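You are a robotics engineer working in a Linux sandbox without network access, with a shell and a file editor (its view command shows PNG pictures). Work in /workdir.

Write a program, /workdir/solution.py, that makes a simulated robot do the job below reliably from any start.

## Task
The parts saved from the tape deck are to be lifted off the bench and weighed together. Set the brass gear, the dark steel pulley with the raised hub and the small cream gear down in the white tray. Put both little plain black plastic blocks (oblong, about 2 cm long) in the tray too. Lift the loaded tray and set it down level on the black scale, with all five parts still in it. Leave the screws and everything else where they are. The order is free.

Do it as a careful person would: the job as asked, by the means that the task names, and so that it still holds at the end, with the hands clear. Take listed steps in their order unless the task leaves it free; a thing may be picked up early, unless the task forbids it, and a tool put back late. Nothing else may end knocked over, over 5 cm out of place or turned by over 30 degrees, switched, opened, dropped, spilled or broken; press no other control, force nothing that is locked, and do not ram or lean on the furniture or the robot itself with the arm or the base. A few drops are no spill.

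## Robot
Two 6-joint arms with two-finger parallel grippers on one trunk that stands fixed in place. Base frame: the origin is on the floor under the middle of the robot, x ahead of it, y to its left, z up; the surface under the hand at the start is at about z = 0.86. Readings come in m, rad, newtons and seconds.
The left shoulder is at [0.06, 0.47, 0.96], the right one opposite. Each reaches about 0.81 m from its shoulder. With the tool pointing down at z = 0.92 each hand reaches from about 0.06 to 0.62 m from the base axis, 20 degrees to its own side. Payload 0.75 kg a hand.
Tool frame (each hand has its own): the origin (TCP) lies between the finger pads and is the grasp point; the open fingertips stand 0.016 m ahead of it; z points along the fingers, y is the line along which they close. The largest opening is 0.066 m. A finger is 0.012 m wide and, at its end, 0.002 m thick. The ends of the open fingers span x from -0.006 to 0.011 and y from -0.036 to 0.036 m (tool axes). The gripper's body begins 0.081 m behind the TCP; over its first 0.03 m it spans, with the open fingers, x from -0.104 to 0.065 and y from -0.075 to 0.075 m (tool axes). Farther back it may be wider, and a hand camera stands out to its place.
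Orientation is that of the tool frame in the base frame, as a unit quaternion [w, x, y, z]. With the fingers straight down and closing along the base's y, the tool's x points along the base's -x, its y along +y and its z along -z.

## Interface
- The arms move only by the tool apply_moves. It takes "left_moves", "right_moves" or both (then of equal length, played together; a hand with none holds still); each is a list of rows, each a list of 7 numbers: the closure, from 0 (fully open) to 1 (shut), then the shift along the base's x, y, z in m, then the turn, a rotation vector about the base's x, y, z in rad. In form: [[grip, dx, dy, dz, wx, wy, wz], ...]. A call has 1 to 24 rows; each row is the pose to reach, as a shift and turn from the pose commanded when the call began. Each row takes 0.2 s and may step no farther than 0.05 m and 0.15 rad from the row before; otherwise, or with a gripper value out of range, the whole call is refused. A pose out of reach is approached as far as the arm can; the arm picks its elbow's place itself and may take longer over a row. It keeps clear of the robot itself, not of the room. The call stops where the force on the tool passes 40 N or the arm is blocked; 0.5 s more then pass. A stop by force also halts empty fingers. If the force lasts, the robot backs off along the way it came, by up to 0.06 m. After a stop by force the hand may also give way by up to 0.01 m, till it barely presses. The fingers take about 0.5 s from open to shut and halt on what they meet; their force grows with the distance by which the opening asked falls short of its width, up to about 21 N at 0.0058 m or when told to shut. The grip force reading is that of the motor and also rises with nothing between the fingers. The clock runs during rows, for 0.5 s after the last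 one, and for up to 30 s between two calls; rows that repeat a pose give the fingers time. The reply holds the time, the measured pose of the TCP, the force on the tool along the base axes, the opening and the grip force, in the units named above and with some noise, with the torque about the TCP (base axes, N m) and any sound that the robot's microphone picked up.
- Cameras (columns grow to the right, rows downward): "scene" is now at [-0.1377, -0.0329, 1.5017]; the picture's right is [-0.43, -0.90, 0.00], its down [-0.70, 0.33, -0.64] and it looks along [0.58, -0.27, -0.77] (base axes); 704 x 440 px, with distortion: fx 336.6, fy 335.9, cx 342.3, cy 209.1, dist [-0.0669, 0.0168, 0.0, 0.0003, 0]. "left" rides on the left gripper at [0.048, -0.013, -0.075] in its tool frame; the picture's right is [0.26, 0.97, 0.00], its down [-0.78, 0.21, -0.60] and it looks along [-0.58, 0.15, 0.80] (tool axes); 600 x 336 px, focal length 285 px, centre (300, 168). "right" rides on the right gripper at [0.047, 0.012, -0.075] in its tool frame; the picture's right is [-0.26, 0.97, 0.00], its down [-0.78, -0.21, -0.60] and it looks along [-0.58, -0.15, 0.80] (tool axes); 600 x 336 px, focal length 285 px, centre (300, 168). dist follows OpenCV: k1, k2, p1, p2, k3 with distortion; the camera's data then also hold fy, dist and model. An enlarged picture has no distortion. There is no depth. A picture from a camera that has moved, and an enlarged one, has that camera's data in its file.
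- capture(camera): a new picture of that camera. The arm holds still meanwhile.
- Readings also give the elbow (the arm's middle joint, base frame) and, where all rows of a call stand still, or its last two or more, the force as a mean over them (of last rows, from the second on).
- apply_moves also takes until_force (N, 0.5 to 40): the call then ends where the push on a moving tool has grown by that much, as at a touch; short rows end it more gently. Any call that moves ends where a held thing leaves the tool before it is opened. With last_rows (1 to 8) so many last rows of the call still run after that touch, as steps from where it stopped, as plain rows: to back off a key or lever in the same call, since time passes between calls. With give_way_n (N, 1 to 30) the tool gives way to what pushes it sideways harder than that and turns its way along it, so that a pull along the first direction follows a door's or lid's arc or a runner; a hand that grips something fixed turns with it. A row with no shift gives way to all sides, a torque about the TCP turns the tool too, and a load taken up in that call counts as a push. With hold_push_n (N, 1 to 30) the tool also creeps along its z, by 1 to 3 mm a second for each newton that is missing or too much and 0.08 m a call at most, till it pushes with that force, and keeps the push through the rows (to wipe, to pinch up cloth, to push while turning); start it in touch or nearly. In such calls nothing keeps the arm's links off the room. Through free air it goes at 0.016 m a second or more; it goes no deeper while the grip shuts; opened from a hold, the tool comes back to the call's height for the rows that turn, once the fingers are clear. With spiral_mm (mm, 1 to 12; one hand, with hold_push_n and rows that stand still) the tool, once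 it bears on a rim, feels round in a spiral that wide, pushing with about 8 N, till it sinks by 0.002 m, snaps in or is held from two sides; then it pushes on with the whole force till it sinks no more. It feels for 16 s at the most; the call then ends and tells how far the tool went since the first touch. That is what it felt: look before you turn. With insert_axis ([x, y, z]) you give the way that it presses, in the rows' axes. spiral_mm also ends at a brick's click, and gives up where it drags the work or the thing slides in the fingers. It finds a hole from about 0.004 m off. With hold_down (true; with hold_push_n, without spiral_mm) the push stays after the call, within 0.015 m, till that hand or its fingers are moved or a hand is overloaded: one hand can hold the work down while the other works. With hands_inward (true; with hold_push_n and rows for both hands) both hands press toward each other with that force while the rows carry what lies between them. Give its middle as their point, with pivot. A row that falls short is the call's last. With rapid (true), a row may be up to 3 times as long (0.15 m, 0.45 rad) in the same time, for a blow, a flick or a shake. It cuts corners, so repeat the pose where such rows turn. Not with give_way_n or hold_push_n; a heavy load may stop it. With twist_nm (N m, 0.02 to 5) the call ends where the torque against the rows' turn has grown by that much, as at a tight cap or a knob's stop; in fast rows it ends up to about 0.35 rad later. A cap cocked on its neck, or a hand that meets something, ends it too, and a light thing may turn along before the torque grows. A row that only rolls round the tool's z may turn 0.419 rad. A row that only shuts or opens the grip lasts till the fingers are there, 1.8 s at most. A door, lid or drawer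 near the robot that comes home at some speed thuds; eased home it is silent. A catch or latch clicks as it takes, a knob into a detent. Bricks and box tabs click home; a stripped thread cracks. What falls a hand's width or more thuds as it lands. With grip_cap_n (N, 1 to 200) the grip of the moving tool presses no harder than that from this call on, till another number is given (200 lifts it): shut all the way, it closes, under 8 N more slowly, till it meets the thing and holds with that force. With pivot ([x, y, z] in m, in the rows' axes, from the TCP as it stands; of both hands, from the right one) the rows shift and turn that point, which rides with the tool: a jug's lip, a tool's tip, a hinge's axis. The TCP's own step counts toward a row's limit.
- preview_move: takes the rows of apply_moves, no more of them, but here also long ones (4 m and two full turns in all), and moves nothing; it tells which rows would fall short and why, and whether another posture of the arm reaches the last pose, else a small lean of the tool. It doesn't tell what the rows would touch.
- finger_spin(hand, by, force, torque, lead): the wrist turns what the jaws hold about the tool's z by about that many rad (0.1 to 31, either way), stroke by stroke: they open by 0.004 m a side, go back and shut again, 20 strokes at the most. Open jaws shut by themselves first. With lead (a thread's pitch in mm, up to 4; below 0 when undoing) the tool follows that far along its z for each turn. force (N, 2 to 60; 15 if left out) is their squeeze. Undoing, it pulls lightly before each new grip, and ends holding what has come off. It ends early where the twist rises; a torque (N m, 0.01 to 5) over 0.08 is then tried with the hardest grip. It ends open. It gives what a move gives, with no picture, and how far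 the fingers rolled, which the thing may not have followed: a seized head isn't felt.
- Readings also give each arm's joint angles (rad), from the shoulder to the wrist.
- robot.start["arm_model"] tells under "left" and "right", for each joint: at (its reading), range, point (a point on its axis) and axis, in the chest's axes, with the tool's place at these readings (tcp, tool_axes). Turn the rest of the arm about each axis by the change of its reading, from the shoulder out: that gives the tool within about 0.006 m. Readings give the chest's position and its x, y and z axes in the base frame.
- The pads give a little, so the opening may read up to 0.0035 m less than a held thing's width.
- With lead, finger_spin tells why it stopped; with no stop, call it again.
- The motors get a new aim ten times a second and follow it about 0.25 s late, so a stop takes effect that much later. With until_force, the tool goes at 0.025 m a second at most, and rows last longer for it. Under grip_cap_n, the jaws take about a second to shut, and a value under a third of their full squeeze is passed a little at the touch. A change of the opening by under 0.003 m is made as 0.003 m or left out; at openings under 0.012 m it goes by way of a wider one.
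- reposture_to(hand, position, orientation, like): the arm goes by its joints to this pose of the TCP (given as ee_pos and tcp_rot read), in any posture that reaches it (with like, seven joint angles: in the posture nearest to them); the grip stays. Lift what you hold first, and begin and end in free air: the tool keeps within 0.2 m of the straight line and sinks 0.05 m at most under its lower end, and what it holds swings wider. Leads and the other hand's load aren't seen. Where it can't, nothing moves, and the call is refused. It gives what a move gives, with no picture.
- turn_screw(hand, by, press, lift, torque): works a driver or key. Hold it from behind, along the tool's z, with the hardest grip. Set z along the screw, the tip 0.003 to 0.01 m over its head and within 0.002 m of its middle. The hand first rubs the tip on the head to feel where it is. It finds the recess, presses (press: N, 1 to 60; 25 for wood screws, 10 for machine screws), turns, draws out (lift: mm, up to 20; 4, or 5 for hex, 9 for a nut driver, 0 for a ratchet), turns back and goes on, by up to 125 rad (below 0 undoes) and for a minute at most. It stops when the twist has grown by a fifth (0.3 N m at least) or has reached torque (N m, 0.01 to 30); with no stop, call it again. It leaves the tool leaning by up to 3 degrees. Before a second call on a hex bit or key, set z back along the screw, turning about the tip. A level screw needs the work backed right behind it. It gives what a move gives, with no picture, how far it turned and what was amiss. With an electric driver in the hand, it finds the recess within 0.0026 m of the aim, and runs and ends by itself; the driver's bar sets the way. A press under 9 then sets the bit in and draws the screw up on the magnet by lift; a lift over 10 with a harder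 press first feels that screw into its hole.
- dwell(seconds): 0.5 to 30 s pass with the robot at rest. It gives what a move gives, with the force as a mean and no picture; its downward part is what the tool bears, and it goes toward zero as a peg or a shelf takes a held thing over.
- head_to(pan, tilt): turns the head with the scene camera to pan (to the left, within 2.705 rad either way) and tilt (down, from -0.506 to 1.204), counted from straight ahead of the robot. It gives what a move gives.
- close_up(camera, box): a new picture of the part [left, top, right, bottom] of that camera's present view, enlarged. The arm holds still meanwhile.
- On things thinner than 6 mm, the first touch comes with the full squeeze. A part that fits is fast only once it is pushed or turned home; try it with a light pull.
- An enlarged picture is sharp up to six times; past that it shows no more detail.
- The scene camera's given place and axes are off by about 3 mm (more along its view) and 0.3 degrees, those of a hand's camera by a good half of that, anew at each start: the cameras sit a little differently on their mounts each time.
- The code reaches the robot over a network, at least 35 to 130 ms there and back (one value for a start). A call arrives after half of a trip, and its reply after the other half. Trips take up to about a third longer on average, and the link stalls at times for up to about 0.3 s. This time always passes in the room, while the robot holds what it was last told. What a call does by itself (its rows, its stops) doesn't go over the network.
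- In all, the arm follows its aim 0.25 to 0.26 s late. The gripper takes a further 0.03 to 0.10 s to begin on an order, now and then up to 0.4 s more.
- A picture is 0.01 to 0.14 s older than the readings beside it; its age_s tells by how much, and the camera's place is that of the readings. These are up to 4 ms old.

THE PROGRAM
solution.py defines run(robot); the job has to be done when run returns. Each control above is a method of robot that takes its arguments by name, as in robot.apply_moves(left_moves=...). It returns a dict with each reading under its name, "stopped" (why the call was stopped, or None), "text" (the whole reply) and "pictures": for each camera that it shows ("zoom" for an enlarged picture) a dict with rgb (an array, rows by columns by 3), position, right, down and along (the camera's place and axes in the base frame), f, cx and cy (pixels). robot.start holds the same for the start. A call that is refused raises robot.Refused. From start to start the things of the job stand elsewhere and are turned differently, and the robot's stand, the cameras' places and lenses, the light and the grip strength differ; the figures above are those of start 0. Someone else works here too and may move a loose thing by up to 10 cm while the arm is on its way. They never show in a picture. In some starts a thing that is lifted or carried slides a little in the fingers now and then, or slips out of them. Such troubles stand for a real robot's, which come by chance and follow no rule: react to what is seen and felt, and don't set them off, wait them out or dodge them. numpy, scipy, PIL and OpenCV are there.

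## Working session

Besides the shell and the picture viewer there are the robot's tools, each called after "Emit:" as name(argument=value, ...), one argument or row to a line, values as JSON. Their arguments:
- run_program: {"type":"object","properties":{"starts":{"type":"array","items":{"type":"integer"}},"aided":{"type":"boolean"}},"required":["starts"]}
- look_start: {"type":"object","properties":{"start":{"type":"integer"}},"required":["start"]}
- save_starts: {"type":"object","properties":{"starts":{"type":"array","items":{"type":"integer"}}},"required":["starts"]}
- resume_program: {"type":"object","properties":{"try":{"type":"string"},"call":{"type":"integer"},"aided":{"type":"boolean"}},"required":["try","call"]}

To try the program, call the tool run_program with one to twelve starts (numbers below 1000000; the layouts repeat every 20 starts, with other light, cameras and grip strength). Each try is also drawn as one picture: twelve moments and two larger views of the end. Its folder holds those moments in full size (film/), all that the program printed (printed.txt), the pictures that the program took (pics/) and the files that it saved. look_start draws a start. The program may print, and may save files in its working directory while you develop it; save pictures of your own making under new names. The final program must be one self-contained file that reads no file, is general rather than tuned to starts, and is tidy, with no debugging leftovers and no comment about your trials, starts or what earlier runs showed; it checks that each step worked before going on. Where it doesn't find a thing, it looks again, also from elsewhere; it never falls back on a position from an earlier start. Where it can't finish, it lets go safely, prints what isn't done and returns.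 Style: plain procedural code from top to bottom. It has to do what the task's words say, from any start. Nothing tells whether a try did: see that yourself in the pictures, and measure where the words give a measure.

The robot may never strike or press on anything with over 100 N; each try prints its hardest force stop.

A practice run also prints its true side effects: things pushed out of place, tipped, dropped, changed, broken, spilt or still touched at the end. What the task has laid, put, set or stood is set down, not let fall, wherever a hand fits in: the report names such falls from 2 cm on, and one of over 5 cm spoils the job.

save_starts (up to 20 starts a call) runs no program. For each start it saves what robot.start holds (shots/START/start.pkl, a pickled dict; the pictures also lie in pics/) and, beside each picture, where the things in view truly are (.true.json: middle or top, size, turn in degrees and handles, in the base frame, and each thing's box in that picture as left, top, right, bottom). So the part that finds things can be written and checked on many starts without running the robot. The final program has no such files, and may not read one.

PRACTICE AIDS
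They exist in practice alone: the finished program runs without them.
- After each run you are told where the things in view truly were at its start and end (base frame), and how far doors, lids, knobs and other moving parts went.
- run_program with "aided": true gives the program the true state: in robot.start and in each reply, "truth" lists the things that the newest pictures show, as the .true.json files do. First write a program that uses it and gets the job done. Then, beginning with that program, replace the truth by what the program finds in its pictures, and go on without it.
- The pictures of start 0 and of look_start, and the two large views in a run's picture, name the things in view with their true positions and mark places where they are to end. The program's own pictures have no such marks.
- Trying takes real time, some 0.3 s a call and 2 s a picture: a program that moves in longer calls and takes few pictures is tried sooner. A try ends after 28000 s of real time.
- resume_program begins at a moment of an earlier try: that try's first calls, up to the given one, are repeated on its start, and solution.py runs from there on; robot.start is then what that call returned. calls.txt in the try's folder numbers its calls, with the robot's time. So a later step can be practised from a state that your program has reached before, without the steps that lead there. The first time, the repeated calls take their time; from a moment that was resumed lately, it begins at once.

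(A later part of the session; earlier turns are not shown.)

```bash
cd /workdir; ls -R runs/002_start0 | head -60; cat runs/002_start0/printed.txt | cut -c1-600| head -60; cat runs/002_start0/calls.txt | cut -c1-200
```

```text
runs/002_start0:
calls.txt
film
film.png
pics
printed.txt
solution.py

runs/002_start0/film:
00_0s.png
01_0s.png
02_0s.png
03_5s.png
04_5s.png
05_5s.png
06_5s.png
07_5s.png
08_5s.png
09_6s.png
10_6s.png
11_6s.png

runs/002_start0/pics:
000_left.json
000_left.png
000_right.json
000_right.png
000_scene.json
000_scene.png
003_scene.json
003_scene.png
004_zoom.json
004_zoom.png
005_zoom.json
005_zoom.png
006_zoom.json
006_zoom.png
007_zoom.json
007_zoom.png
008_zoom.json
008_zoom.png
009_zoom.json
009_zoom.png
010_zoom.json
010_zoom.png
['Refused', 'start']
[{'name': 'brass gear', 'centre': [0.381, 0.067, 0.866], 'size': [0.037, 0.037, 0.012], 'yaw': -96.0, 'tilt': 0, 'foot_top_z': [0.86, 0.872]}, {'name': 'drip tray', 'top': [0.272, -0.016, 0.863], 'size': [0.15, 0.1], 'yaw': 80.0}, {'name': 'drive pulley', 'centre': [0.297, 0.238, 0.867], 'size': [0.039, 0.039, 0.014], 'yaw': -94.0, 'tilt': 0, 'foot_top_z': [0.86, 0.874]}, {'name': 'nylon pinion', 'centre': [0.445, 0.074, 0.866], 'size': [0.026, 0.026, 0.013], 'yaw': -12.0, 'tilt': 0, 'foot_top_z': [0.86, 0.873]}, {'name': 'catch block', 'centre': [0.633, -0.152, 0.864], 'size': [0.017, 0.009, 
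t: 3.1
left_ee_pos: [0.2837, 0.42, 1.1238]
left_tcp_rot: [-0.009, 0.0, 1.0, 0.001]
left_contact_force: [5.3, -2.0, -0.8]
left_moment: [0.03, -0.45, 0.09]
left_finger_gap: 0.066
left_gripper_force: 0.0
left_joint angles: [0.218, -0.396, 0.0, 1.752, 0.002, 1.801, 0.216]
left_elbow: [0.0009, 0.483, 1.2599]
right_ee_pos: [0.3294, -0.5609, 1.1234]
right_tcp_rot: [-0.004, 0.001, 1.0, 0.003]
right_contact_force: [-10.8, 4.6, -12.0]
right_moment: [-0.17, -0.39, -0.04]
right_finger_gap: 0.066
right_gripper_force: 0.0
right_joint angles: [-0.326, -0.223, 0.0, 1.602, 0.002, 1.772, -0.325]
right_elbow: [0.0521, -0.467, 1.2659]
left joints allow a turn about the tool's z of: [3.142, -2.793]
right joints allow a turn about the tool's z of: [3.316, -2.618]
chest position: [0.0001, 0.0001, 0.96]
chest axes: [[1.0, 0.0, 0.0], [0.0, 1.0, 0.0], [0.0, 0.0, 1.0]]
head pan, tilt: [-0.443, 0.878]
dict_keys(['stopped', 'text', 't', 'left_ee_pos', 'left_tcp_rot', 'left_contact_force', 'left_moment', 'left_finger_gap', 'left_gripper_force', 'left_joint angles', 'left_elbow', 'right_ee_pos', 'right_tcp_rot', 'right_contact_force', 'right_moment', 'right_finger_gap', 'right_gripper_force', 'right_joint angles', 'right_elbow', "left joints allow a turn about the tool's z of", "right joints allow a turn about the tool's z of", 'chest position', 'chest axes', 'head pan, tilt', 'truth', 'pictures']) dict_keys([])
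t: 4.5
left_ee_pos: [0.2834, 0.4205, 1.124]
left_tcp_rot: [-0.008, 0.0, 1.0, 0.001]
left_contact_force: [5.3, -2.6, 1.7]
left_moment: [0.07, -0.23, 0.06]
left_finger_gap: 0.066
left_gripper_force: 0.0
left_joint angles: [0.215, -0.396, 0.0, 1.752, 0.002, 1.803, 0.215]
left_elbow: [-0.0002, 0.4831, 1.2599]
right_ee_pos: [0.3295, -0.5612, 1.1234]
right_tcp_rot: [-0.004, 0.001, 1.0, 0.003]
right_contact_force: [-11.6, 5.0, -10.9]
right_moment: [-0.19, -0.39, -0.05]
right_finger_gap: 0.066
right_gripper_force: 0.0
right_joint angles: [-0.328, -0.223, 0.0, 1.6, 0.002, 1.772, -0.326]
right_elbow: [0.0521, -0.467, 1.2659]
chest position: [0.0001, 0.0001, 0.96]
chest axes: [[1.0, 0.0, 0.0], [0.0, 1.0, 0.0], [0.0, 0.0, 1.0]]
head pan, tilt: [-0.101, 0.902]
dict_keys([])
taken
5.89 times; it has an f, cx and cy of its own {'position': array([-0.1319, -0.0076,  1.4999]), 'right': array([-0.1009, -0.9949,  0.    ]), 'down': array([-0.7807,  0.0792, -0.6199]), 'along': array([ 0.6167, -0.0625, -0.7847]), 'f': 1981.1, 'cx': 202.1, 'cy': 554.1, 'age_s': 0.046, 'rgb': (442, 704, 3)}
5.95 times; it has an f, cx and cy of its own {'position': array([-0.1319, -0.0076,  1.4999]), 'right': array([-0.1009, -0.9949,  0.    ]), 'down': array([-0.7807,  0.0792, -0.6199]), 'along': array([ 0.6167, -0.0625, -0.7847]), 'f': 2003.4, 'cx': 747.4, 'cy': 248.4, 'age_s': 0.043, 'rgb': (442, 704, 3)}
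4.36 times; it has an f, cx and cy of its own {'position': array([-0.1319, -0.0076,  1.4999]), 'right': array([-0.1009, -0.9949,  0.    ]), 'down': array([-0.7807,  0.0792, -0.6199]), 'along': array([ 0.6167, -0.0625, -0.7847]), 'f': 1468.6, 'cx': 419.8, 'cy': 61.9, 'age_s': 0.026, 'rgb': (442, 704, 3)}
3.82 times; it has an f, cx and cy of its own {'position': array([-0.1319, -0.0076,  1.4999]), 'right': array([-0.1009, -0.9949,  0.    ]), 'down': array([-0.7807,  0.0792, -0.6199]), 'along': array([ 0.6167, -0.0625, -0.7847]), 'f': 1285.3, 'cx': -270.7, 'cy': 221.0, 'age_s': 0.032, 'rgb': (442, 704, 3)}
5.81 times; it has an f, cx and cy of its own {'position': array([-0.1319, -0.0076,  1.4999]), 'right': array([-0.1009, -0.9949,  0.    ]), 'down': array([-0.7807,  0.0792, -0.6199]), 'along': array([ 0.6167, -0.0625, -0.7847]), 'f': 1954.2, 'cx': 1119.1, 'cy': 12.9, 'age_s': 0.038, 'rgb': (442, 704, 3)}
11.48 times; it has an f, cx and cy of its own {'position': array([-0.1319, -0.0076,  1.4999]), 'right': array([-0.1009, -0.9949,  0.    ]), 'down': array([-0.7807,  0.0792, -0.6199]), 'along': array([ 0.6167, -0.0625, -0.7847]), 'f': 3864.5, 'cx': 55.4, 'cy': 868.6, 'age_s': 0.045, 'rgb': (442, 704, 3)}
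2.97 times; it has an f, cx and cy of its own {'position': array([-0.1319, -0.0076,  1.4999]), 'right': array([-0.1009, -0.9949,  0.    ]), 'down': array([-0.7807,  0.0792, -0.6199]), 'along': array([ 0.6167, -0.0625, -0.7847]), 'f': 998.3, 'cx': 432.4, 'cy': 290.9, 'age_s': 0.028, 'rgb': (442, 704, 3)}
1 3.1 s apply_moves
2 4.5 s head_to
3 4.6 s capture
4 4.8 s close_up
5 4.9 s close_up
6 5.0 s close_up
7 5.2 s close_up
8 5.3 s close_up
9 5.5 s close_up
10 5.6 s close_up
```

```bash
cd /workdir; cat > tile.py <<'E'
import sys,cv2,numpy as np
def tile(ims,cols,out,w=None):
    if w: ims=[cv2.resize(i,(w,int(i.shape[0]*w/i.shape[1])),interpolation=cv2.INTER_AREA) for i in ims]
    H=max(i.shape[0] for i in ims); W=max(i.shape[1] for i in ims)
    rows=(len(ims)+cols-1)//cols
    o=np.zeros((rows*H,cols*W,3),np.uint8)
    for k,i in enumerate(ims): o[k//cols*H:k//cols*H+i.shape[0],k%cols*W:k%cols*W+i.shape[1]]=i
    cv2.imwrite(out,o)
if __name__=='__main__':
    out,cols,w=sys.argv[1],int(sys.argv[2]),int(sys.argv[3])
    ims=[]
    for f in sys.argv[4:]:
        i=cv2.imread(f); cv2.putText(i,'/'.join(f.split('/')[-3::2])[:-4],(4,16),0,0.55,(0,255,0),1); ims.append(i)
    tile(ims,cols,out,w or None)
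E
python3 tile.py /tmp/t.png 2 0 runs/002_start0/pics/00[3-9]*.png runs/002_start0/pics/010_zoom.png
```

```text
(no output)
```

View /tmp/t.png

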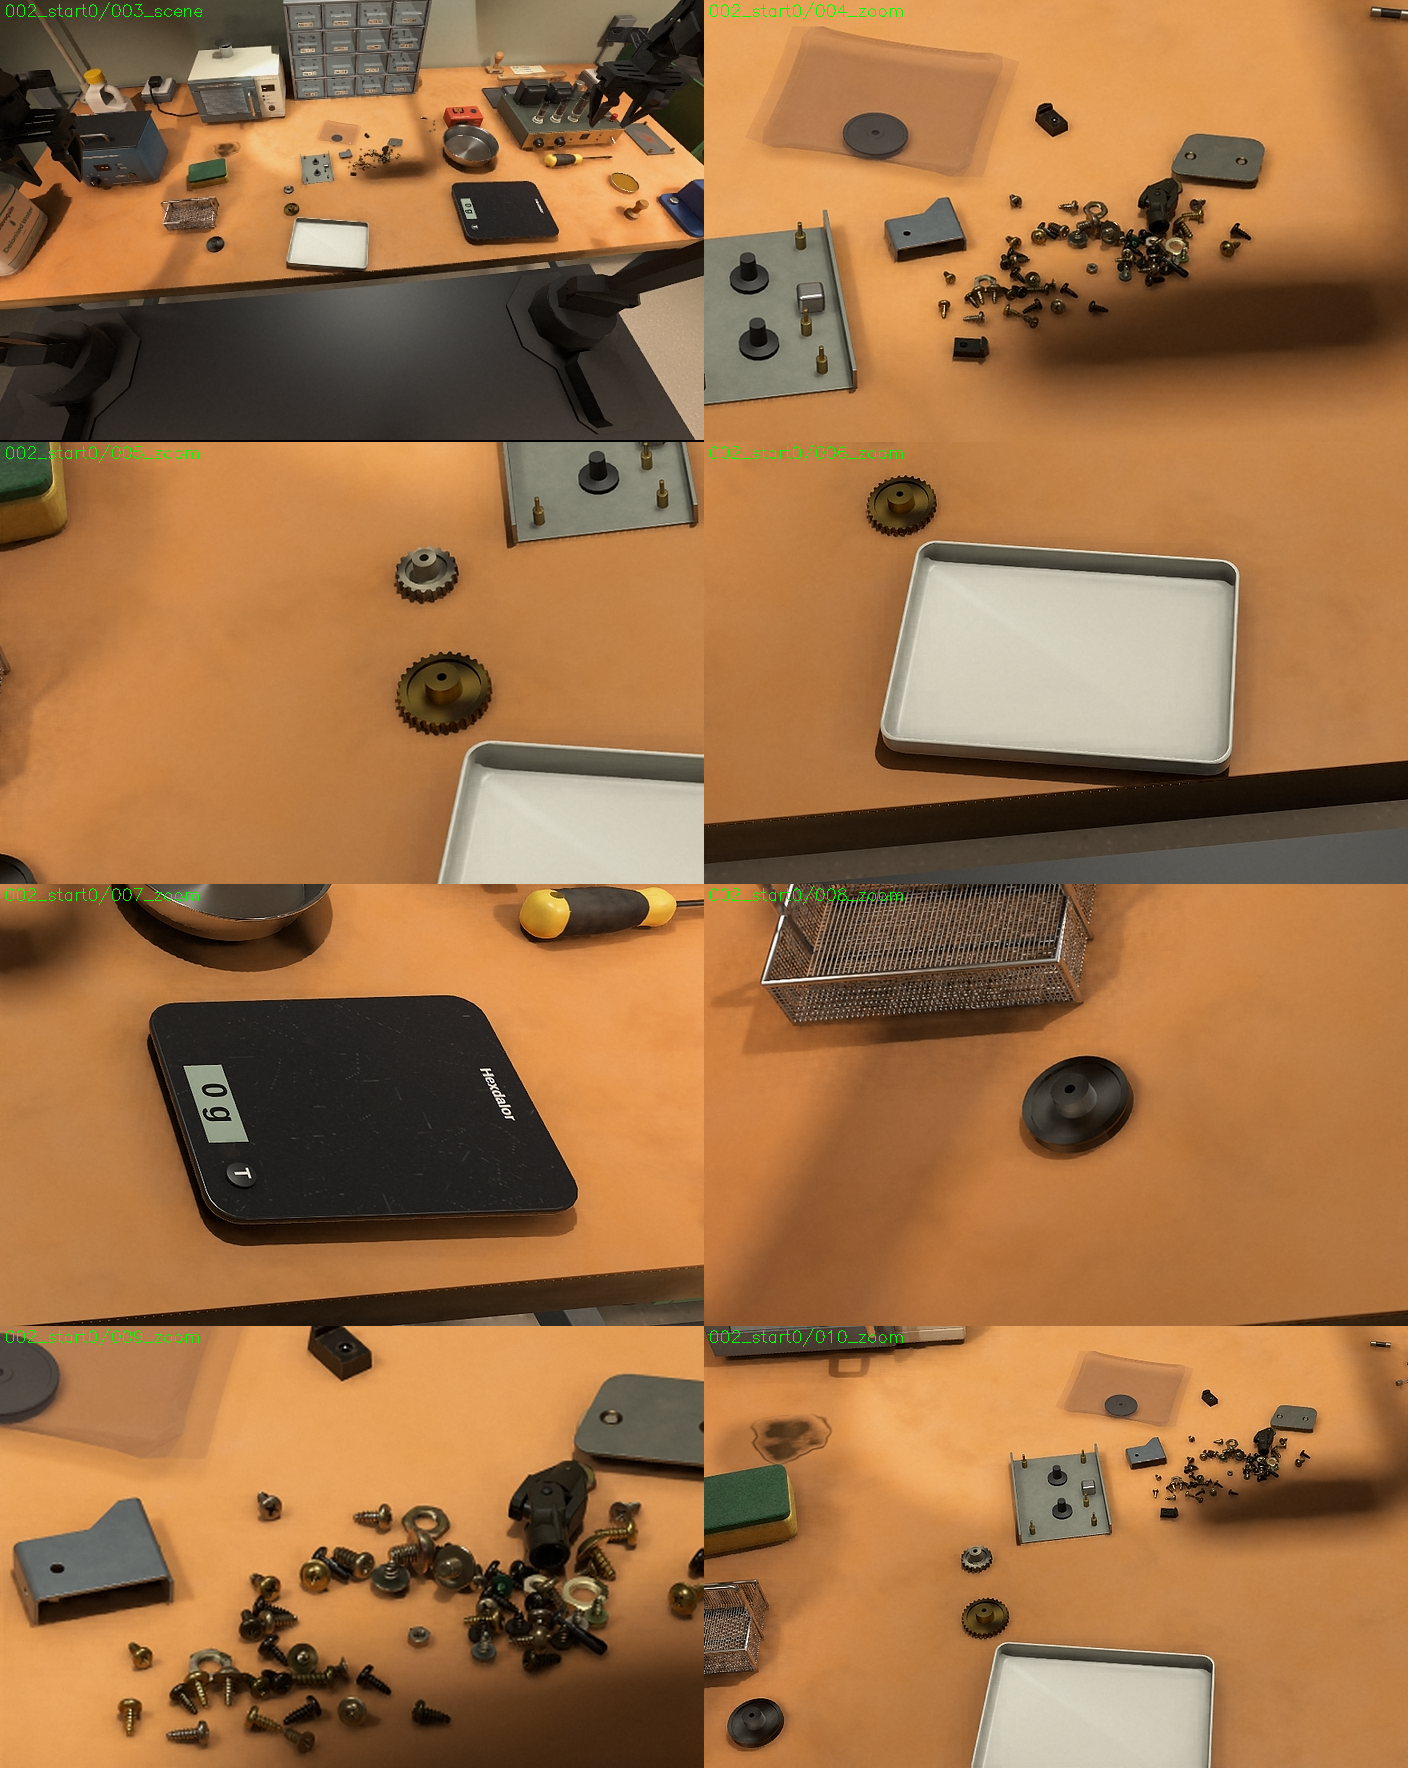

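```bash
cd /workdir; mkdir -p dev; cat > dev/lib0.py <<'E'
import numpy as np, pickle, cv2
from scipy.spatial.transform import Rotation as Rot
S={}
LOG=[]
def rot_of(o,h):
    w,x,y,z=o[h+'_tcp_rot']; return Rot.from_quat([x,y,z,w]).as_matrix()
def pose(h): 
    o=S['o']; return np.array(o[h+'_ee_pos']),rot_of(o,h)
def tool(yaw,pitch=0.0):
    """yaw: heading of the way the camera looks (tool -x); pitch: lean of the fingers toward that heading"""
    D=np.diag([-1.,1,-1])
    return Rot.from_euler('z',yaw).as_matrix()@Rot.from_euler('y',-pitch).as_matrix()@D
def step(robot,h,d,w,grip,v=0.04,hold=0,**k):
    n=int(max(1,np.ceil(np.linalg.norm(d)/v),np.ceil(np.linalg.norm(w)/0.14)))
    parts=int(np.ceil(n/22))
    if parts>1:
        for i in range(parts): o=step(robot,h,d/parts,w/parts,grip,v,hold,**k)
        return o
    rows=[[grip]+list(d*(i+1)/n)+list(w*(i+1)/n) for i in range(n)]
    rows+= [rows[-1]]*hold
    o=robot.apply_moves(**{h+'_moves':rows},**k); S['o']=o
    return o
def goto(robot,h,p,R,grip,it=2,v=0.04,verbose=True):
    for i in range(it):
        q,Q=pose(h)
        o=step(robot,h,np.array(p)-q,Rot.from_matrix(R@Q.T).as_rotvec(),grip,v)
        q,Q=pose(h)
        if verbose: print(h,i,'err mm',np.round((q-p)*1000,1),'deg',np.round(np.degrees(Rot.from_matrix(Q@R.T).as_rotvec()),1),'F',o[h+'_contact_force'],o['stopped'])
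    return o
def snap(robot,h,tag=''):
    o=robot.capture(camera=h); p=o['pictures'][h]
    LOG.append(dict(tag=tag,h=h,pic=p,o={k:v for k,v in S['o'].items() if k!='pictures'},cap={k:v for k,v in o.items() if k!='pictures'}))
    return p
def zoom(robot,p,P,w,tag=''):
    d=np.array(P)-p['position']; z=d@p['along']
    u,v=p['cx']+p['f']*(d@p['right'])/z, p['cy']+p['f']*(d@p['down'])/z
    o=robot.close_up(camera='scene',box=[int(u-w/2),int(v-w*0.3125),int(u+w/2),int(v+w*0.3125)])
    LOG.append(dict(tag=tag,h='zoom',pic=o['pictures']['zoom'],o={k:v for k,v in S['o'].items() if k!='pictures'}))
def save(robot):
    pickle.dump(dict(log=LOG,model=robot.start['arm_model'],truth=robot.start.get('truth')),open('log.pkl','wb'))
def truth(o,name): return [t for t in o['truth'] if t['name']==name and 'centre' in t]
E
cat > dev/e1.py <<'E'
def run(robot):
    S['o']=robot.start
    T=np.array(truth(robot.start,'drip tray')[0]['centre'])
    goto(robot,'left',[0.25,0.42,1.1],tool(0),0,1)
    robot.head_to(pan=-0.1,tilt=0.9); sp=robot.capture(camera='scene')['pictures']['scene']
    h='right'
    for yaw,pitch,z in [(0,0,0.98),(0,0,0.93),(0.8,0,0.96),(1.6,0,0.96),(2.6,0,0.96),(0.8,0.4,0.96),(0,0,0.96),(-0.8,0,0.96),(-1.6,0,0.96),(0,0,0.96)]:
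        R=tool(yaw,pitch)
        p=T+np.array([np.cos(yaw),np.sin(yaw),0])*(-0.03-0.1*pitch); p[2]=z
        goto(robot,h,p,R,0,3)
        snap(robot,h,f'{yaw} {pitch} {z}')
    print(LOG[-1]['cap'].keys())
    zoom(robot,sp,p+[0,0,0.05],200)
    for g in (0.3,0.6,1.0):
        o=step(robot,h,np.zeros(3),np.zeros(3),g); print(g,o[h+'_finger_gap'],o[h+'_gripper_force'],o['t']); snap(robot,h,f'grip {g}')
    zoom(robot,sp,p+[0,0,0.02],117)
    goto(robot,h,p,tool(1.57),0,1)
    zoom(robot,sp,p+[0,0,0.07],240)
    zoom(robot,sp,p+[0,0,0.02],117)
    save(robot)
E
cat dev/lib0.py dev/e1.py > solution.py
```

```text
(no output)
```

Emit:
run_program(
  starts=[0,21,42],
  aided=true,
)

```text
start 0: the program ran to its end; ended at 50 s after 54 calls; force stops 0; side effects: none; picture: runs/003_start0/film.png
truly, at the start (base frame, m): brass gear middle [0.381, 0.067, 0.866], turned -96.0 degrees; drip tray top [0.272, -0.016, 0.863], turned 80.0 degrees; drive pulley middle [0.297, 0.238, 0.867], turned -94.0 degrees; nylon pinion middle [0.445, 0.074, 0.866], turned -12.0 degrees; catch block middle [0.633, -0.152, 0.864], turned 29.0 degrees; drip tray middle [0.272, -0.016, 0.868], turned 80.0 degrees; catch block middle [0.482, -0.095, 0.864], turned -100.0 degrees; parts scale middle [0.324, -0.436, 0.869], turned 176.0 degrees; parts scale tare button middle [0.274, -0.347, 0.879], slid to -0.0 (shut 0.0, open 0.002); 3.5 x 10 mm tapping screw middle [0.517, -0.129, 0.862], turned 167.0 degrees; 2.5 x 6 mm flange screw middle [0.515, -0.11, 0.863], turned -97.0 degrees; wire basket middle [0.38, 0.3, 0.894], turned -90.0 degrees; 4.5 x 6 mm washer screw middle [0.547, -0.167, 0.866], turned -127.0 degrees; 3.5 x 4 mm flange screw middle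 [0.548, -0.153, 0.864], turned -90.0 degrees; 5 x 6 mm washer screw middle [0.553, -0.158, 0.865], turned -167.0 degrees; 4 x 8 mm tapping screw middle [0.556, -0.145, 0.862], turned 127.0 degrees
truly, at the end (base frame, m): brass gear middle [0.381, 0.067, 0.866], turned -96.0 degrees; drip tray top [0.272, -0.016, 0.863], turned 80.0 degrees; drive pulley middle [0.297, 0.238, 0.867], turned -94.0 degrees; nylon pinion middle [0.445, 0.074, 0.866], turned -12.0 degrees; drip tray middle [0.272, -0.016, 0.868], turned 80.0 degrees; parts scale middle [0.324, -0.436, 0.869], turned 176.0 degrees; wire basket middle [0.38, 0.3, 0.894], turned -90.0 degrees; stripped tape transport middle [0.515, 0.0, 0.868], turned -87.0 degrees; 2.5 x 6 mm flange screw middle [0.515, -0.11, 0.863], turned -97.0 degrees; bath start key middle [0.498, 0.465, 0.901], slid to -0.0 (shut 0.0, open 0.002); 3.5 x 10 mm tapping screw middle [0.517, -0.129, 0.862], turned 167.0 degrees; jug of deionised water middle [0.34, 0.72, 0.994], turned 0.0 degrees; bath lid middle [0.568, 0.51, 0.992], turned to -0.0 degrees (shut 0.0, open 100.0); parts scale tare button middle [0.274, -0.347, 0.879], slid to -0.0 (shut 0.0, open 0.002); bath timer middle [0.492, 0.56, 0.895], turned to 0.0 degrees (shut -45.0, open 45.0); 3.5 x 4 mm flange screw middle [0.548, -0.153, 0.864], turned -90.0 degrees
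truly, parts that move: parts scale tare button slides from 0 (shut) to 2 (open) mm: -0 at the start, -0 to -0 on the way, -0 at the end; bath start key slides from 0 (shut) to 2 (open) mm: -0 at the start, -0 to -0 on the way, -0 at the end; bath lid turns from 0 (shut) to 100 (open) degrees: -0 at the start, -0 to -0 on the way, -0 at the end; bath timer turns from -45 (shut) to 45 (open) degrees: 0 at the start, 0 to 0 on the way, 0 at the end
 0 err mm [-2.2 -4.3 -0.4] deg [-0.2  0.  -0.1] F [-7.1, -18.1, -4.8] None
right 1 err mm [0.1 1.9 0.1] deg [ 0.2 -0.2 -0.1] F [-8.1, -20.4, -6.9] None
right 2 err mm [0.1 2.  0.1] deg [ 0.2 -0.1  0.3] F [-2.2, -2.4, 0.9] None
right 0 err mm [-0.3 -0.2  6.2] deg [ 0.3 -0.1  0.1] F [2.3, 4.7, 5.9] None
right 1 err mm [-0.1  0.4 -0.6] deg [ 0.3 -0.1  0.1] F [1.5, 5.3, 6.1] None
right 2 err mm [-0.5 -0.6 -3.3] deg [-0.3  0.1 -0.2] F [-2.6, -4.9, 0.0] None
right 0 err mm [  0.1   1.4 -13.9] deg [-1.6  0.9 -0.3] F [5.9, 14.7, -1.0] None
right 1 err mm [ 0.8 -0.7  0.6] deg [-0.2  0.4 -0.1] F [7.4, 18.6, 1.1] None
right 2 err mm [ 1.3 -0.8  1.3] deg [0.  0.3 0.1] F [9.9, 19.7, 2.7] None
right 0 err mm [-2.7 -1.5  0.8] deg [0.5 1.5 0.1] F [-3.5, -6.2, -7.1] None
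right 1 err mm [ 1.2 -1.4  3.2] deg [0.3 0.3 0.3] F [-3.8, -11.1, -5.3] None
right 2 err mm [0.2 0.2 3.8] deg [ 0.3 -0.2 -0.2] F [-4.4, -10.4, -4.2] None
right 0 err mm [-1.   2.3  2.3] deg [ 0.8  1.1 -0.2] F [-11.2, -19.4, -5.8] None
right 1 err mm [ 2.7 -0.1  1.9] deg [ 0.1 -0.   0.2] F [-6.5, -13.0, -2.6] None
right 2 err mm [0.2 0.4 0.6] deg [-0.  -0.1  0.5] F [4.2, 6.6, 6.4] None
right 0 err mm [-0.  -0.2 -9.4] deg [-2.1  0.3 -0.6] F [5.5, 15.3, 1.5] None
right 1 err mm [-1.5  0.8 -0.2] deg [-0.2 -0.2 -0.2] F [3.5, 16.1, 1.3] None
right 2 err mm [-1.   0.2 -0.3] deg [-0.1 -0.2 -0.1] F [4.1, 16.1, 0.7] None
right 0 err mm [ 0.2 -1.4  8.6] deg [ 0.1 -1.7  0.2] F [-8.9, -19.6, -5.7] None
right 1 err mm [-0.1 -0.3  1.7] deg [ 0.   0.1 -0.5] F [-4.4, -10.9, -0.4] None
right 2 err mm [-0.5  0.3  0.4] deg [ 0.1  0.3 -0.1] F [-3.5, -8.7, 0.9] None
right 0 err mm [ 1.9 -0.5 -2.2] deg [-0.6 -0.8  0.4] F [-7.6, -22.6, -5.9] None
right 1 err mm [-0.6  0.3 -2.1] deg [-0.3 -0.   0.2] F [-2.3, -5.0, 0.3] None
right 2 err mm [-1.   0.5 -2.1] deg [-0.3  0.2  0. ] F [-2.9, -6.0, -1.1] None
right 0 err mm [-1.4 -0.1  3.2] deg [-0.4 -0.7  0.1] F [-9.9, -24.9, -6.5] None
right 1 err mm [2.  0.8 3.1] deg [ 0.2 -0.7 -0.8] F [1.9, 5.2, 5.2] None
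right 2 err mm [0.1 0.4 0.2] deg [0.2 0.1 0.2] F [3.1, 7.3, 7.3] None
right 0 err mm [  0.6  -0.4 -16.2] deg [-2.7  1.7 -0.7] F [9.3, 21.6, 3.1] None
right 1 err mm [ 0.2  0.9 -0.4] deg [0.1 0.  0.2] F [9.2, 22.0, 2.1] None
right 2 err mm [-0.   0.2  0.4] deg [ 0.3 -0.1  0.3] F [8.8, 22.3, 2.9] None
dict_keys(['stopped', 'text', 'taken', 'truth'])
0.3 0.0461 0.0 44.0
0.6 0.0259 0.0 45.1
1.0 0.0 16.2 46.3
right 0 err mm [-1.  -1.3 13.8] deg [ 0.   2.6 -0.1] F [-8.7, -19.8, -6.6] None

start 21: the program ran to its end; ended at 46 s after 54 calls; force stops 0; side effects: none; picture: runs/003_start21/film.png
truly, at the start (base frame, m): brass gear middle [0.31, 0.111, 0.866], turned -105.0 degrees; drip tray top [0.315, -0.078, 0.863], turned 64.0 degrees; drive pulley middle [0.331, 0.198, 0.867], turned -48.0 degrees; nylon pinion middle [0.414, 0.158, 0.866], turned -29.0 degrees; catch block middle [0.605, -0.127, 0.864], turned 126.0 degrees; drip tray middle [0.315, -0.078, 0.868], turned 64.0 degrees; catch block middle [0.423, 0.073, 0.864], turned 33.0 degrees; parts scale middle [0.302, -0.329, 0.869], turned 159.0 degrees; parts scale tare button middle [0.282, -0.229, 0.879], slid to -0.0 (shut 0.0, open 0.002); push rivet middle [0.524, -0.144, 0.863], turned -37.0 degrees; 3.5 x 10 mm tapping screw middle [0.517, -0.079, 0.862], turned 167.0 degrees; 2.5 x 6 mm flange screw middle [0.522, -0.078, 0.864], turned -89.0 degrees; 3 x 10 mm flange screw middle [0.535, -0.173, 0.863], turned 41.0 degrees; thin panel nut middle [0.539, -0.148, 0.861], turned -72.0 degrees; thin panel nut middle [0.524, -0.056, 0.861], turned -70.0 degrees; 4.5 x 6 mm washer screw middle [0.547, -0.117, 0.866], turned -127.0 degrees
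truly, at the end (base frame, m): brass gear middle [0.31, 0.111, 0.866], turned -105.0 degrees; drip tray top [0.315, -0.078, 0.863], turned 64.0 degrees; drive pulley middle [0.331, 0.198, 0.867], turned -48.0 degrees; nylon pinion middle [0.414, 0.158, 0.866], turned -29.0 degrees; drip tray middle [0.315, -0.078, 0.868], turned 64.0 degrees; catch block middle [0.423, 0.073, 0.864], turned 33.0 degrees; parts scale middle [0.302, -0.329, 0.869], turned 159.0 degrees; parts scale tare button middle [0.282, -0.229, 0.879], slid to -0.0 (shut 0.0, open 0.002); 3 x 6 mm countersunk screw middle [0.498, -0.073, 0.862], turned 124.0 degrees; 3 x 8 mm tapping screw middle [0.502, -0.048, 0.862], turned 169.0 degrees; 3 x 6 mm tapping screw middle [0.503, -0.066, 0.862], turned -22.0 degrees; 3 x 8 mm tapping screw middle [0.506, -0.075, 0.862], turned -160.0 degrees; 3 x 6 mm tapping screw middle [0.508, -0.036, 0.862], turned -98.0 degrees; 3 x 8 mm tapping screw middle [0.516, -0.065, 0.862], turned 119.0 degrees; 3 x 8 mm tapping screw middle [0.517, -0.07, 0.862], turned 120.0 degrees; 2.5 x 6 mm tapping screw middle [0.512, -0.049, 0.862], turned -58.0 degrees
truly, parts that move: parts scale tare button slides from 0 (shut) to 2 (open) mm: -0 at the start, -0 to -0 on the way, -0 at the end; bath start key slides from 0 (shut) to 2 (open) mm: -0 at the start, -0 to -0 on the way, -0 at the end
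deg [ 0.5 -0.3  0.3] F [2.7, 3.8, 6.2] None
right 1 err mm [-0.7 -0.9 -3.5] deg [-0.3  0.1 -0.2] F [-2.7, -6.7, 1.5] None
right 2 err mm [-0.2  0.  -3.2] deg [-0.2  0.  -0.2] F [-10.1, -16.3, -5.1] None
right 0 err mm [2.  2.5 7. ] deg [ 0.7 -0.2  0.3] F [1.5, 4.0, 6.8] None
right 1 err mm [ 0.6  0.1 -0.9] deg [ 0.5  0.  -0.1] F [2.8, 4.3, 6.4] None
right 2 err mm [-0.5 -1.3 -3.1] deg [-0.5 -0.1 -0.2] F [-3.9, -7.0, -1.2] None
right 0 err mm [ -2.4   0.  -16.3] deg [-2.   1.4 -0.1] F [-0.9, 0.6, -8.0] None
right 1 err mm [-0.4  0.1 -0.5] deg [-0.3  0.5  0.5] F [1.5, 2.9, -5.8] None
right 2 err mm [0.5 1.1 2.2] deg [ 0.3 -0.   0.1] F [5.6, 8.3, -1.5] None
right 0 err mm [-0.6 -1.4  8.9] deg [ 1.7  1.4 -0.5] F [-9.5, -11.2, -6.4] None
right 1 err mm [ 1.4 -1.1  4.8] deg [ 0.2 -0.1  0.3] F [-7.9, -12.7, -1.3] None
right 2 err mm [1.8 2.6 2.2] deg [ 0.8 -0.6  0.3] F [-2.7, -4.3, 2.0] None
right 0 err mm [-2.5 -1.4 -3.4] deg [-0.5  0.6 -0.4] F [-8.8, -11.4, -2.4] None
right 1 err mm [-1.2 -1.3 -2.6] deg [-0.3  0.5 -0.1] F [-11.0, -13.1, -4.0] None
right 2 err mm [-0.   0.2 -0.7] deg [0.1 0.2 0.3] F [-11.2, -14.1, -4.6] None
right 0 err mm [ 4.6  2.7 -2.9] deg [-3.1  0.3 -0.7] F [7.7, 14.1, 1.1] None
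right 1 err mm [-1.3  0.3  0.2] deg [-0.3  0.  -0.3] F [7.1, 14.7, 2.3] None
right 2 err mm [-0.5 -0.6 -0.4] deg [-0.1 -0.2  0.1] F [6.3, 13.9, 2.0] None
right 0 err mm [-1.5 -2.1  6.3] deg [ 0.  -1.8  0.3] F [-8.4, -15.8, -6.2] None
right 1 err mm [0.4 0.  0. ] deg [ 0.2  0.1 -0.5] F [-9.4, -16.9, -5.2] None
right 2 err mm [ 0.7  0.2 -0.3] deg [-0.1  0.1 -0.1] F [-9.4, -17.0, -6.1] None
right 0 err mm [-0.2 -1.2 -0.5] deg [-0.4 -0.1  0.4] F [-9.2, -19.0, -6.0] None
right 1 err mm [ 0.2  0.1 -0.4] deg [-0.3 -0.2 -0.2] F [-9.0, -19.8, -5.5] None
right 2 err mm [-0.5  1.3  0.1] deg [-0.   0.3 -0.2] F [-5.8, -8.9, -0.6] None
right 0 err mm [-0.5 -0.1  0. ] deg [-0.8 -0.6  0.5] F [-11.6, -20.1, -5.5] None
right 1 err mm [-0.5  0.4  0. ] deg [-0.2 -0.1 -0.1] F [-6.6, -11.2, -0.7] None
right 2 err mm [ 0.5  0.  -0.2] deg [-0.2  0.  -0.3] F [-4.6, -5.6, -0.2] None
right 0 err mm [  2.3   1.6 -10.9] deg [-1.5  2.6 -0.2] F [10.5, 15.5, 0.6] None
right 1 err mm [0.3 0.3 1.2] deg [0.  0.3 0. ] F [10.8, 18.5, 2.4] None
right 2 err mm [-0.2  0.3  0.2] deg [-0.1 -0.2  0. ] F [11.4, 18.6, 2.2] None
dict_keys(['stopped', 'text', 'taken', 'truth'])
0.3 0.046 0.1 40.6
0.6 0.026 0.0 41.6
1.0 0.0 26.0 42.6
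right 0 err mm [-2.  -2.1  7.9] deg [ 0.3  2.4 -0. ] F [-7.8, -14.0, -6.9] None

start 42: the program ran to its end; ended at 49 s after 54 calls; force stops 0; side effects: none; picture: runs/003_start42/film.png
truly, at the start (base frame, m): brass gear middle [0.227, 0.067, 0.866], turned 97.0 degrees; drip tray top [0.275, -0.103, 0.863], turned -178.0 degrees; drive pulley middle [0.313, 0.233, 0.867], turned -157.0 degrees; nylon pinion middle [0.43, 0.105, 0.866], turned 25.0 degrees; catch block middle [0.476, -0.164, 0.864], turned 37.0 degrees; drip tray middle [0.275, -0.103, 0.868], turned -178.0 degrees; catch block middle [0.407, -0.064, 0.864], turned 48.0 degrees; parts scale middle [0.288, -0.329, 0.869], turned -26.0 degrees; 3 x 10 mm flange screw middle [0.535, -0.173, 0.863], turned 41.0 degrees; push rivet middle [0.524, -0.144, 0.863], turned -37.0 degrees; thin panel nut middle [0.539, -0.148, 0.861], turned -72.0 degrees; 3.5 x 8 mm mushroom head screw middle [0.549, -0.153, 0.863], turned -58.0 degrees; universal joint middle [0.556, -0.141, 0.867], turned 86.0 degrees; parts scale tare button middle [0.301, -0.43, 0.879], slid to -0.0 (shut 0.0, open 0.002); joint yoke middle [0.569, -0.147, 0.867], turned to 2.2 degrees (shut -40.0, open 40.0); screw dish middle [0.535, -0.37, 0.881], turned -90.0 degrees
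truly, at the end (base frame, m): brass gear middle [0.227, 0.067, 0.866], turned 97.0 degrees; drip tray top [0.275, -0.103, 0.863], turned -178.0 degrees; drive pulley middle [0.313, 0.233, 0.867], turned -157.0 degrees; nylon pinion middle [0.43, 0.105, 0.866], turned 25.0 degrees; drip tray middle [0.275, -0.103, 0.868], turned -178.0 degrees; catch block middle [0.407, -0.064, 0.864], turned 48.0 degrees; parts scale middle [0.288, -0.329, 0.869], turned -26.0 degrees; wire basket middle [0.38, 0.35, 0.894], turned -90.0 degrees; 3 x 6 mm countersunk screw middle [0.498, -0.073, 0.862], turned 124.0 degrees; 3 x 6 mm flange screw middle [0.505, -0.088, 0.862], turned 58.0 degrees; 3 x 6 mm tapping screw middle [0.503, -0.066, 0.862], turned -22.0 degrees; 3 x 8 mm tapping screw middle [0.506, -0.075, 0.862], turned -160.0 degrees; 3.5 x 10 mm tapping screw middle [0.517, -0.079, 0.862], turned 167.0 degrees; 3 x 8 mm tapping screw middle [0.516, -0.065, 0.862], turned 119.0 degrees; 3 x 8 mm tapping screw middle [0.517, -0.071, 0.862], turned 120.0 degrees; 2.5 x 6 mm flange screw middle [0.515, -0.06, 0.863], turned -97.0 degrees
truly, parts that move: parts scale tare button slides from 0 (shut) to 2 (open) mm: -0 at the start, -0 to -0 on the way, -0 at the end; joint yoke turns from -40 (shut) to 40 (open) degrees: 2.2 at the start, 2.2 to 2.2 on the way, 2.2 at the end; bath start key slides from 0 (shut) to 2 (open) mm: -0 at the start, -0 to -0 on the way, -0 at the end; bath lid turns from 0 (shut) to 100 (open) degrees: -0 at the start, -0 to -0 on the way, -0 at the end
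-0.1 -2.8  6.9] deg [ 0.3 -0.3 -0.1] F [1.4, 1.9, 6.9] None
right 1 err mm [-0.6  0.4 -1.7] deg [-0.2 -0.2  0. ] F [0.3, -0.1, 5.0] None
right 2 err mm [-0.8  0.7 -1.9] deg [-0.1 -0.1  0. ] F [-3.4, -4.9, -0.9] None
right 0 err mm [-0.6  0.5  3.8] deg [0.2 0.2 0.1] F [0.5, 3.6, 6.5] None
right 1 err mm [ 1.   0.2 -0.1] deg [0.1 0.  0.1] F [2.3, 2.7, 6.5] None
right 2 err mm [ 1.  -0.3 -1.3] deg [0.1 0.  0.1] F [3.0, 2.9, 6.0] None
right 0 err mm [ -1.7   0.8 -13.2] deg [-1.5  0.9 -0.6] F [5.0, 11.6, -3.7] None
right 1 err mm [-1.5 -0.6 -1.1] deg [-0.3  0.2  0.2] F [2.4, 4.7, -5.2] None
right 2 err mm [ 0.4 -1.6 -0.6] deg [-0.2  0.2  0.3] F [1.5, 3.8, -4.7] None
right 0 err mm [-0.2  0.1  8.3] deg [ 1.4  1.3 -0.4] F [-8.3, -11.0, -5.2] None
right 1 err mm [3.7 1.1 6.9] deg [ 1.1 -0.4  0.3] F [3.3, 2.2, 7.1] None
right 2 err mm [0.7 1.1 0.7] deg [ 0.1 -0.2  0.1] F [3.2, 1.9, 4.7] None
right 0 err mm [-5.6 -2.4 -5.2] deg [-0.9  0.2 -0.5] F [-10.6, -12.7, -3.8] None
right 1 err mm [ 1.4 -0.  -0.8] deg [-0.2  0.1  0.2] F [-10.1, -13.7, -4.8] None
right 2 err mm [ 1.6 -0.1 -0.7] deg [-0.2  0.1  0.2] F [-5.0, -8.5, -4.4] None
right 0 err mm [ 1.6  1.4 -1.9] deg [-2.1 -0.2 -0.1] F [6.8, 13.0, 2.0] None
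right 1 err mm [-1.4  1.   0.6] deg [-0.2 -0.2 -0.3] F [3.8, 13.1, 2.7] None
right 2 err mm [-0.8  0.5  0.1] deg [ 0.1 -0.1 -0.3] F [3.6, 13.9, 1.6] None
right 0 err mm [-1.  -3.5  3.8] deg [ 0.2 -1.4  0.5] F [-7.7, -12.8, -4.8] None
right 1 err mm [ 0.4  0.6 -0.2] deg [ 0.  -0.1 -0.3] F [-7.5, -13.5, -4.7] None
right 2 err mm [ 0.1  0.5 -0.7] deg [-0.3  0.2 -0.3] F [-7.3, -13.6, -4.9] None
right 0 err mm [ 0.4 -1.9 -0.4] deg [-0.5 -0.2  0.3] F [-6.7, -15.6, -5.5] None
right 1 err mm [ 0.2 -0.5 -0.1] deg [-0.3 -0.4  0.2] F [-1.9, -6.5, 0.5] None
right 2 err mm [-0.6  0.2  0.3] deg [-0.  -0.1 -0.2] F [-7.1, -14.8, -4.2] None
right 0 err mm [-1.7  2.  -0.8] deg [ 0.1 -0.7  0.4] F [-8.9, -16.1, -4.6] None
right 1 err mm [ 0.3 -0.5  0.3] deg [-0.2  0.2 -0.1] F [-9.4, -15.9, -4.6] None
right 2 err mm [ 0.6 -0.3 -0.3] deg [-0.2  0.2 -0.1] F [-9.8, -15.1, -4.6] None
right 0 err mm [ 3.9  3.  -8.4] deg [-1.6  2.1 -0.8] F [8.6, 16.0, 0.8] None
right 1 err mm [-0.5 -0.1  0.8] deg [0.3 0.2 0.2] F [8.6, 15.5, 2.1] None
right 2 err mm [-0.3 -0.6  0.8] deg [ 0.2 -0.1  0.3] F [3.3, 3.7, -4.2] None
dict_keys(['stopped', 'text', 'taken', 'truth'])
0.3 0.0459 0.1 43.4
0.6 0.0259 0.1 44.7
1.0 0.0 25.4 45.8
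right 0 err mm [-2.8 -2.5  7.1] deg [-0.1  2.  -0.3] F [-4.9, -7.0, -1.7] None
```

```bash
cd /workdir; ls runs/003_start0 runs/003_start0/pics | tr '\n' ' '; python3 tile.py /tmp/t.png 3 520 $(ls runs/003_start0/pics/*right.png | sed -n '2,7p;12,14p') runs/003_start0/pics/*zoom.png
```

```text
runs/003_start0: calls.txt film film.png log.pkl pics printed.txt solution.py  runs/003_start0/pics: 000_left.json 000_left.png 000_right.json 000_right.png 000_scene.json 000_scene.png 003_scene.json 003_scene.png 007_right.json 007_right.png 012_right.json 012_right.png 016_right.json 016_right.png 021_right.json 021_right.png 026_right.json 026_right.png 031_right.json 031_right.png 035_right.json 035_right.png 040_right.json 040_right.png 045_right.json 045_right.png 049_right.json 049_right.png 051_zoom.json 051_zoom.png 053_right.json 053_right.png 055_right.json 055_right.png 057_right.json 057_right.png 058_zoom.json 058_zoom.png 061_zoom.json 061_zoom.png 062_zoom.json 062_zoom.png 
```

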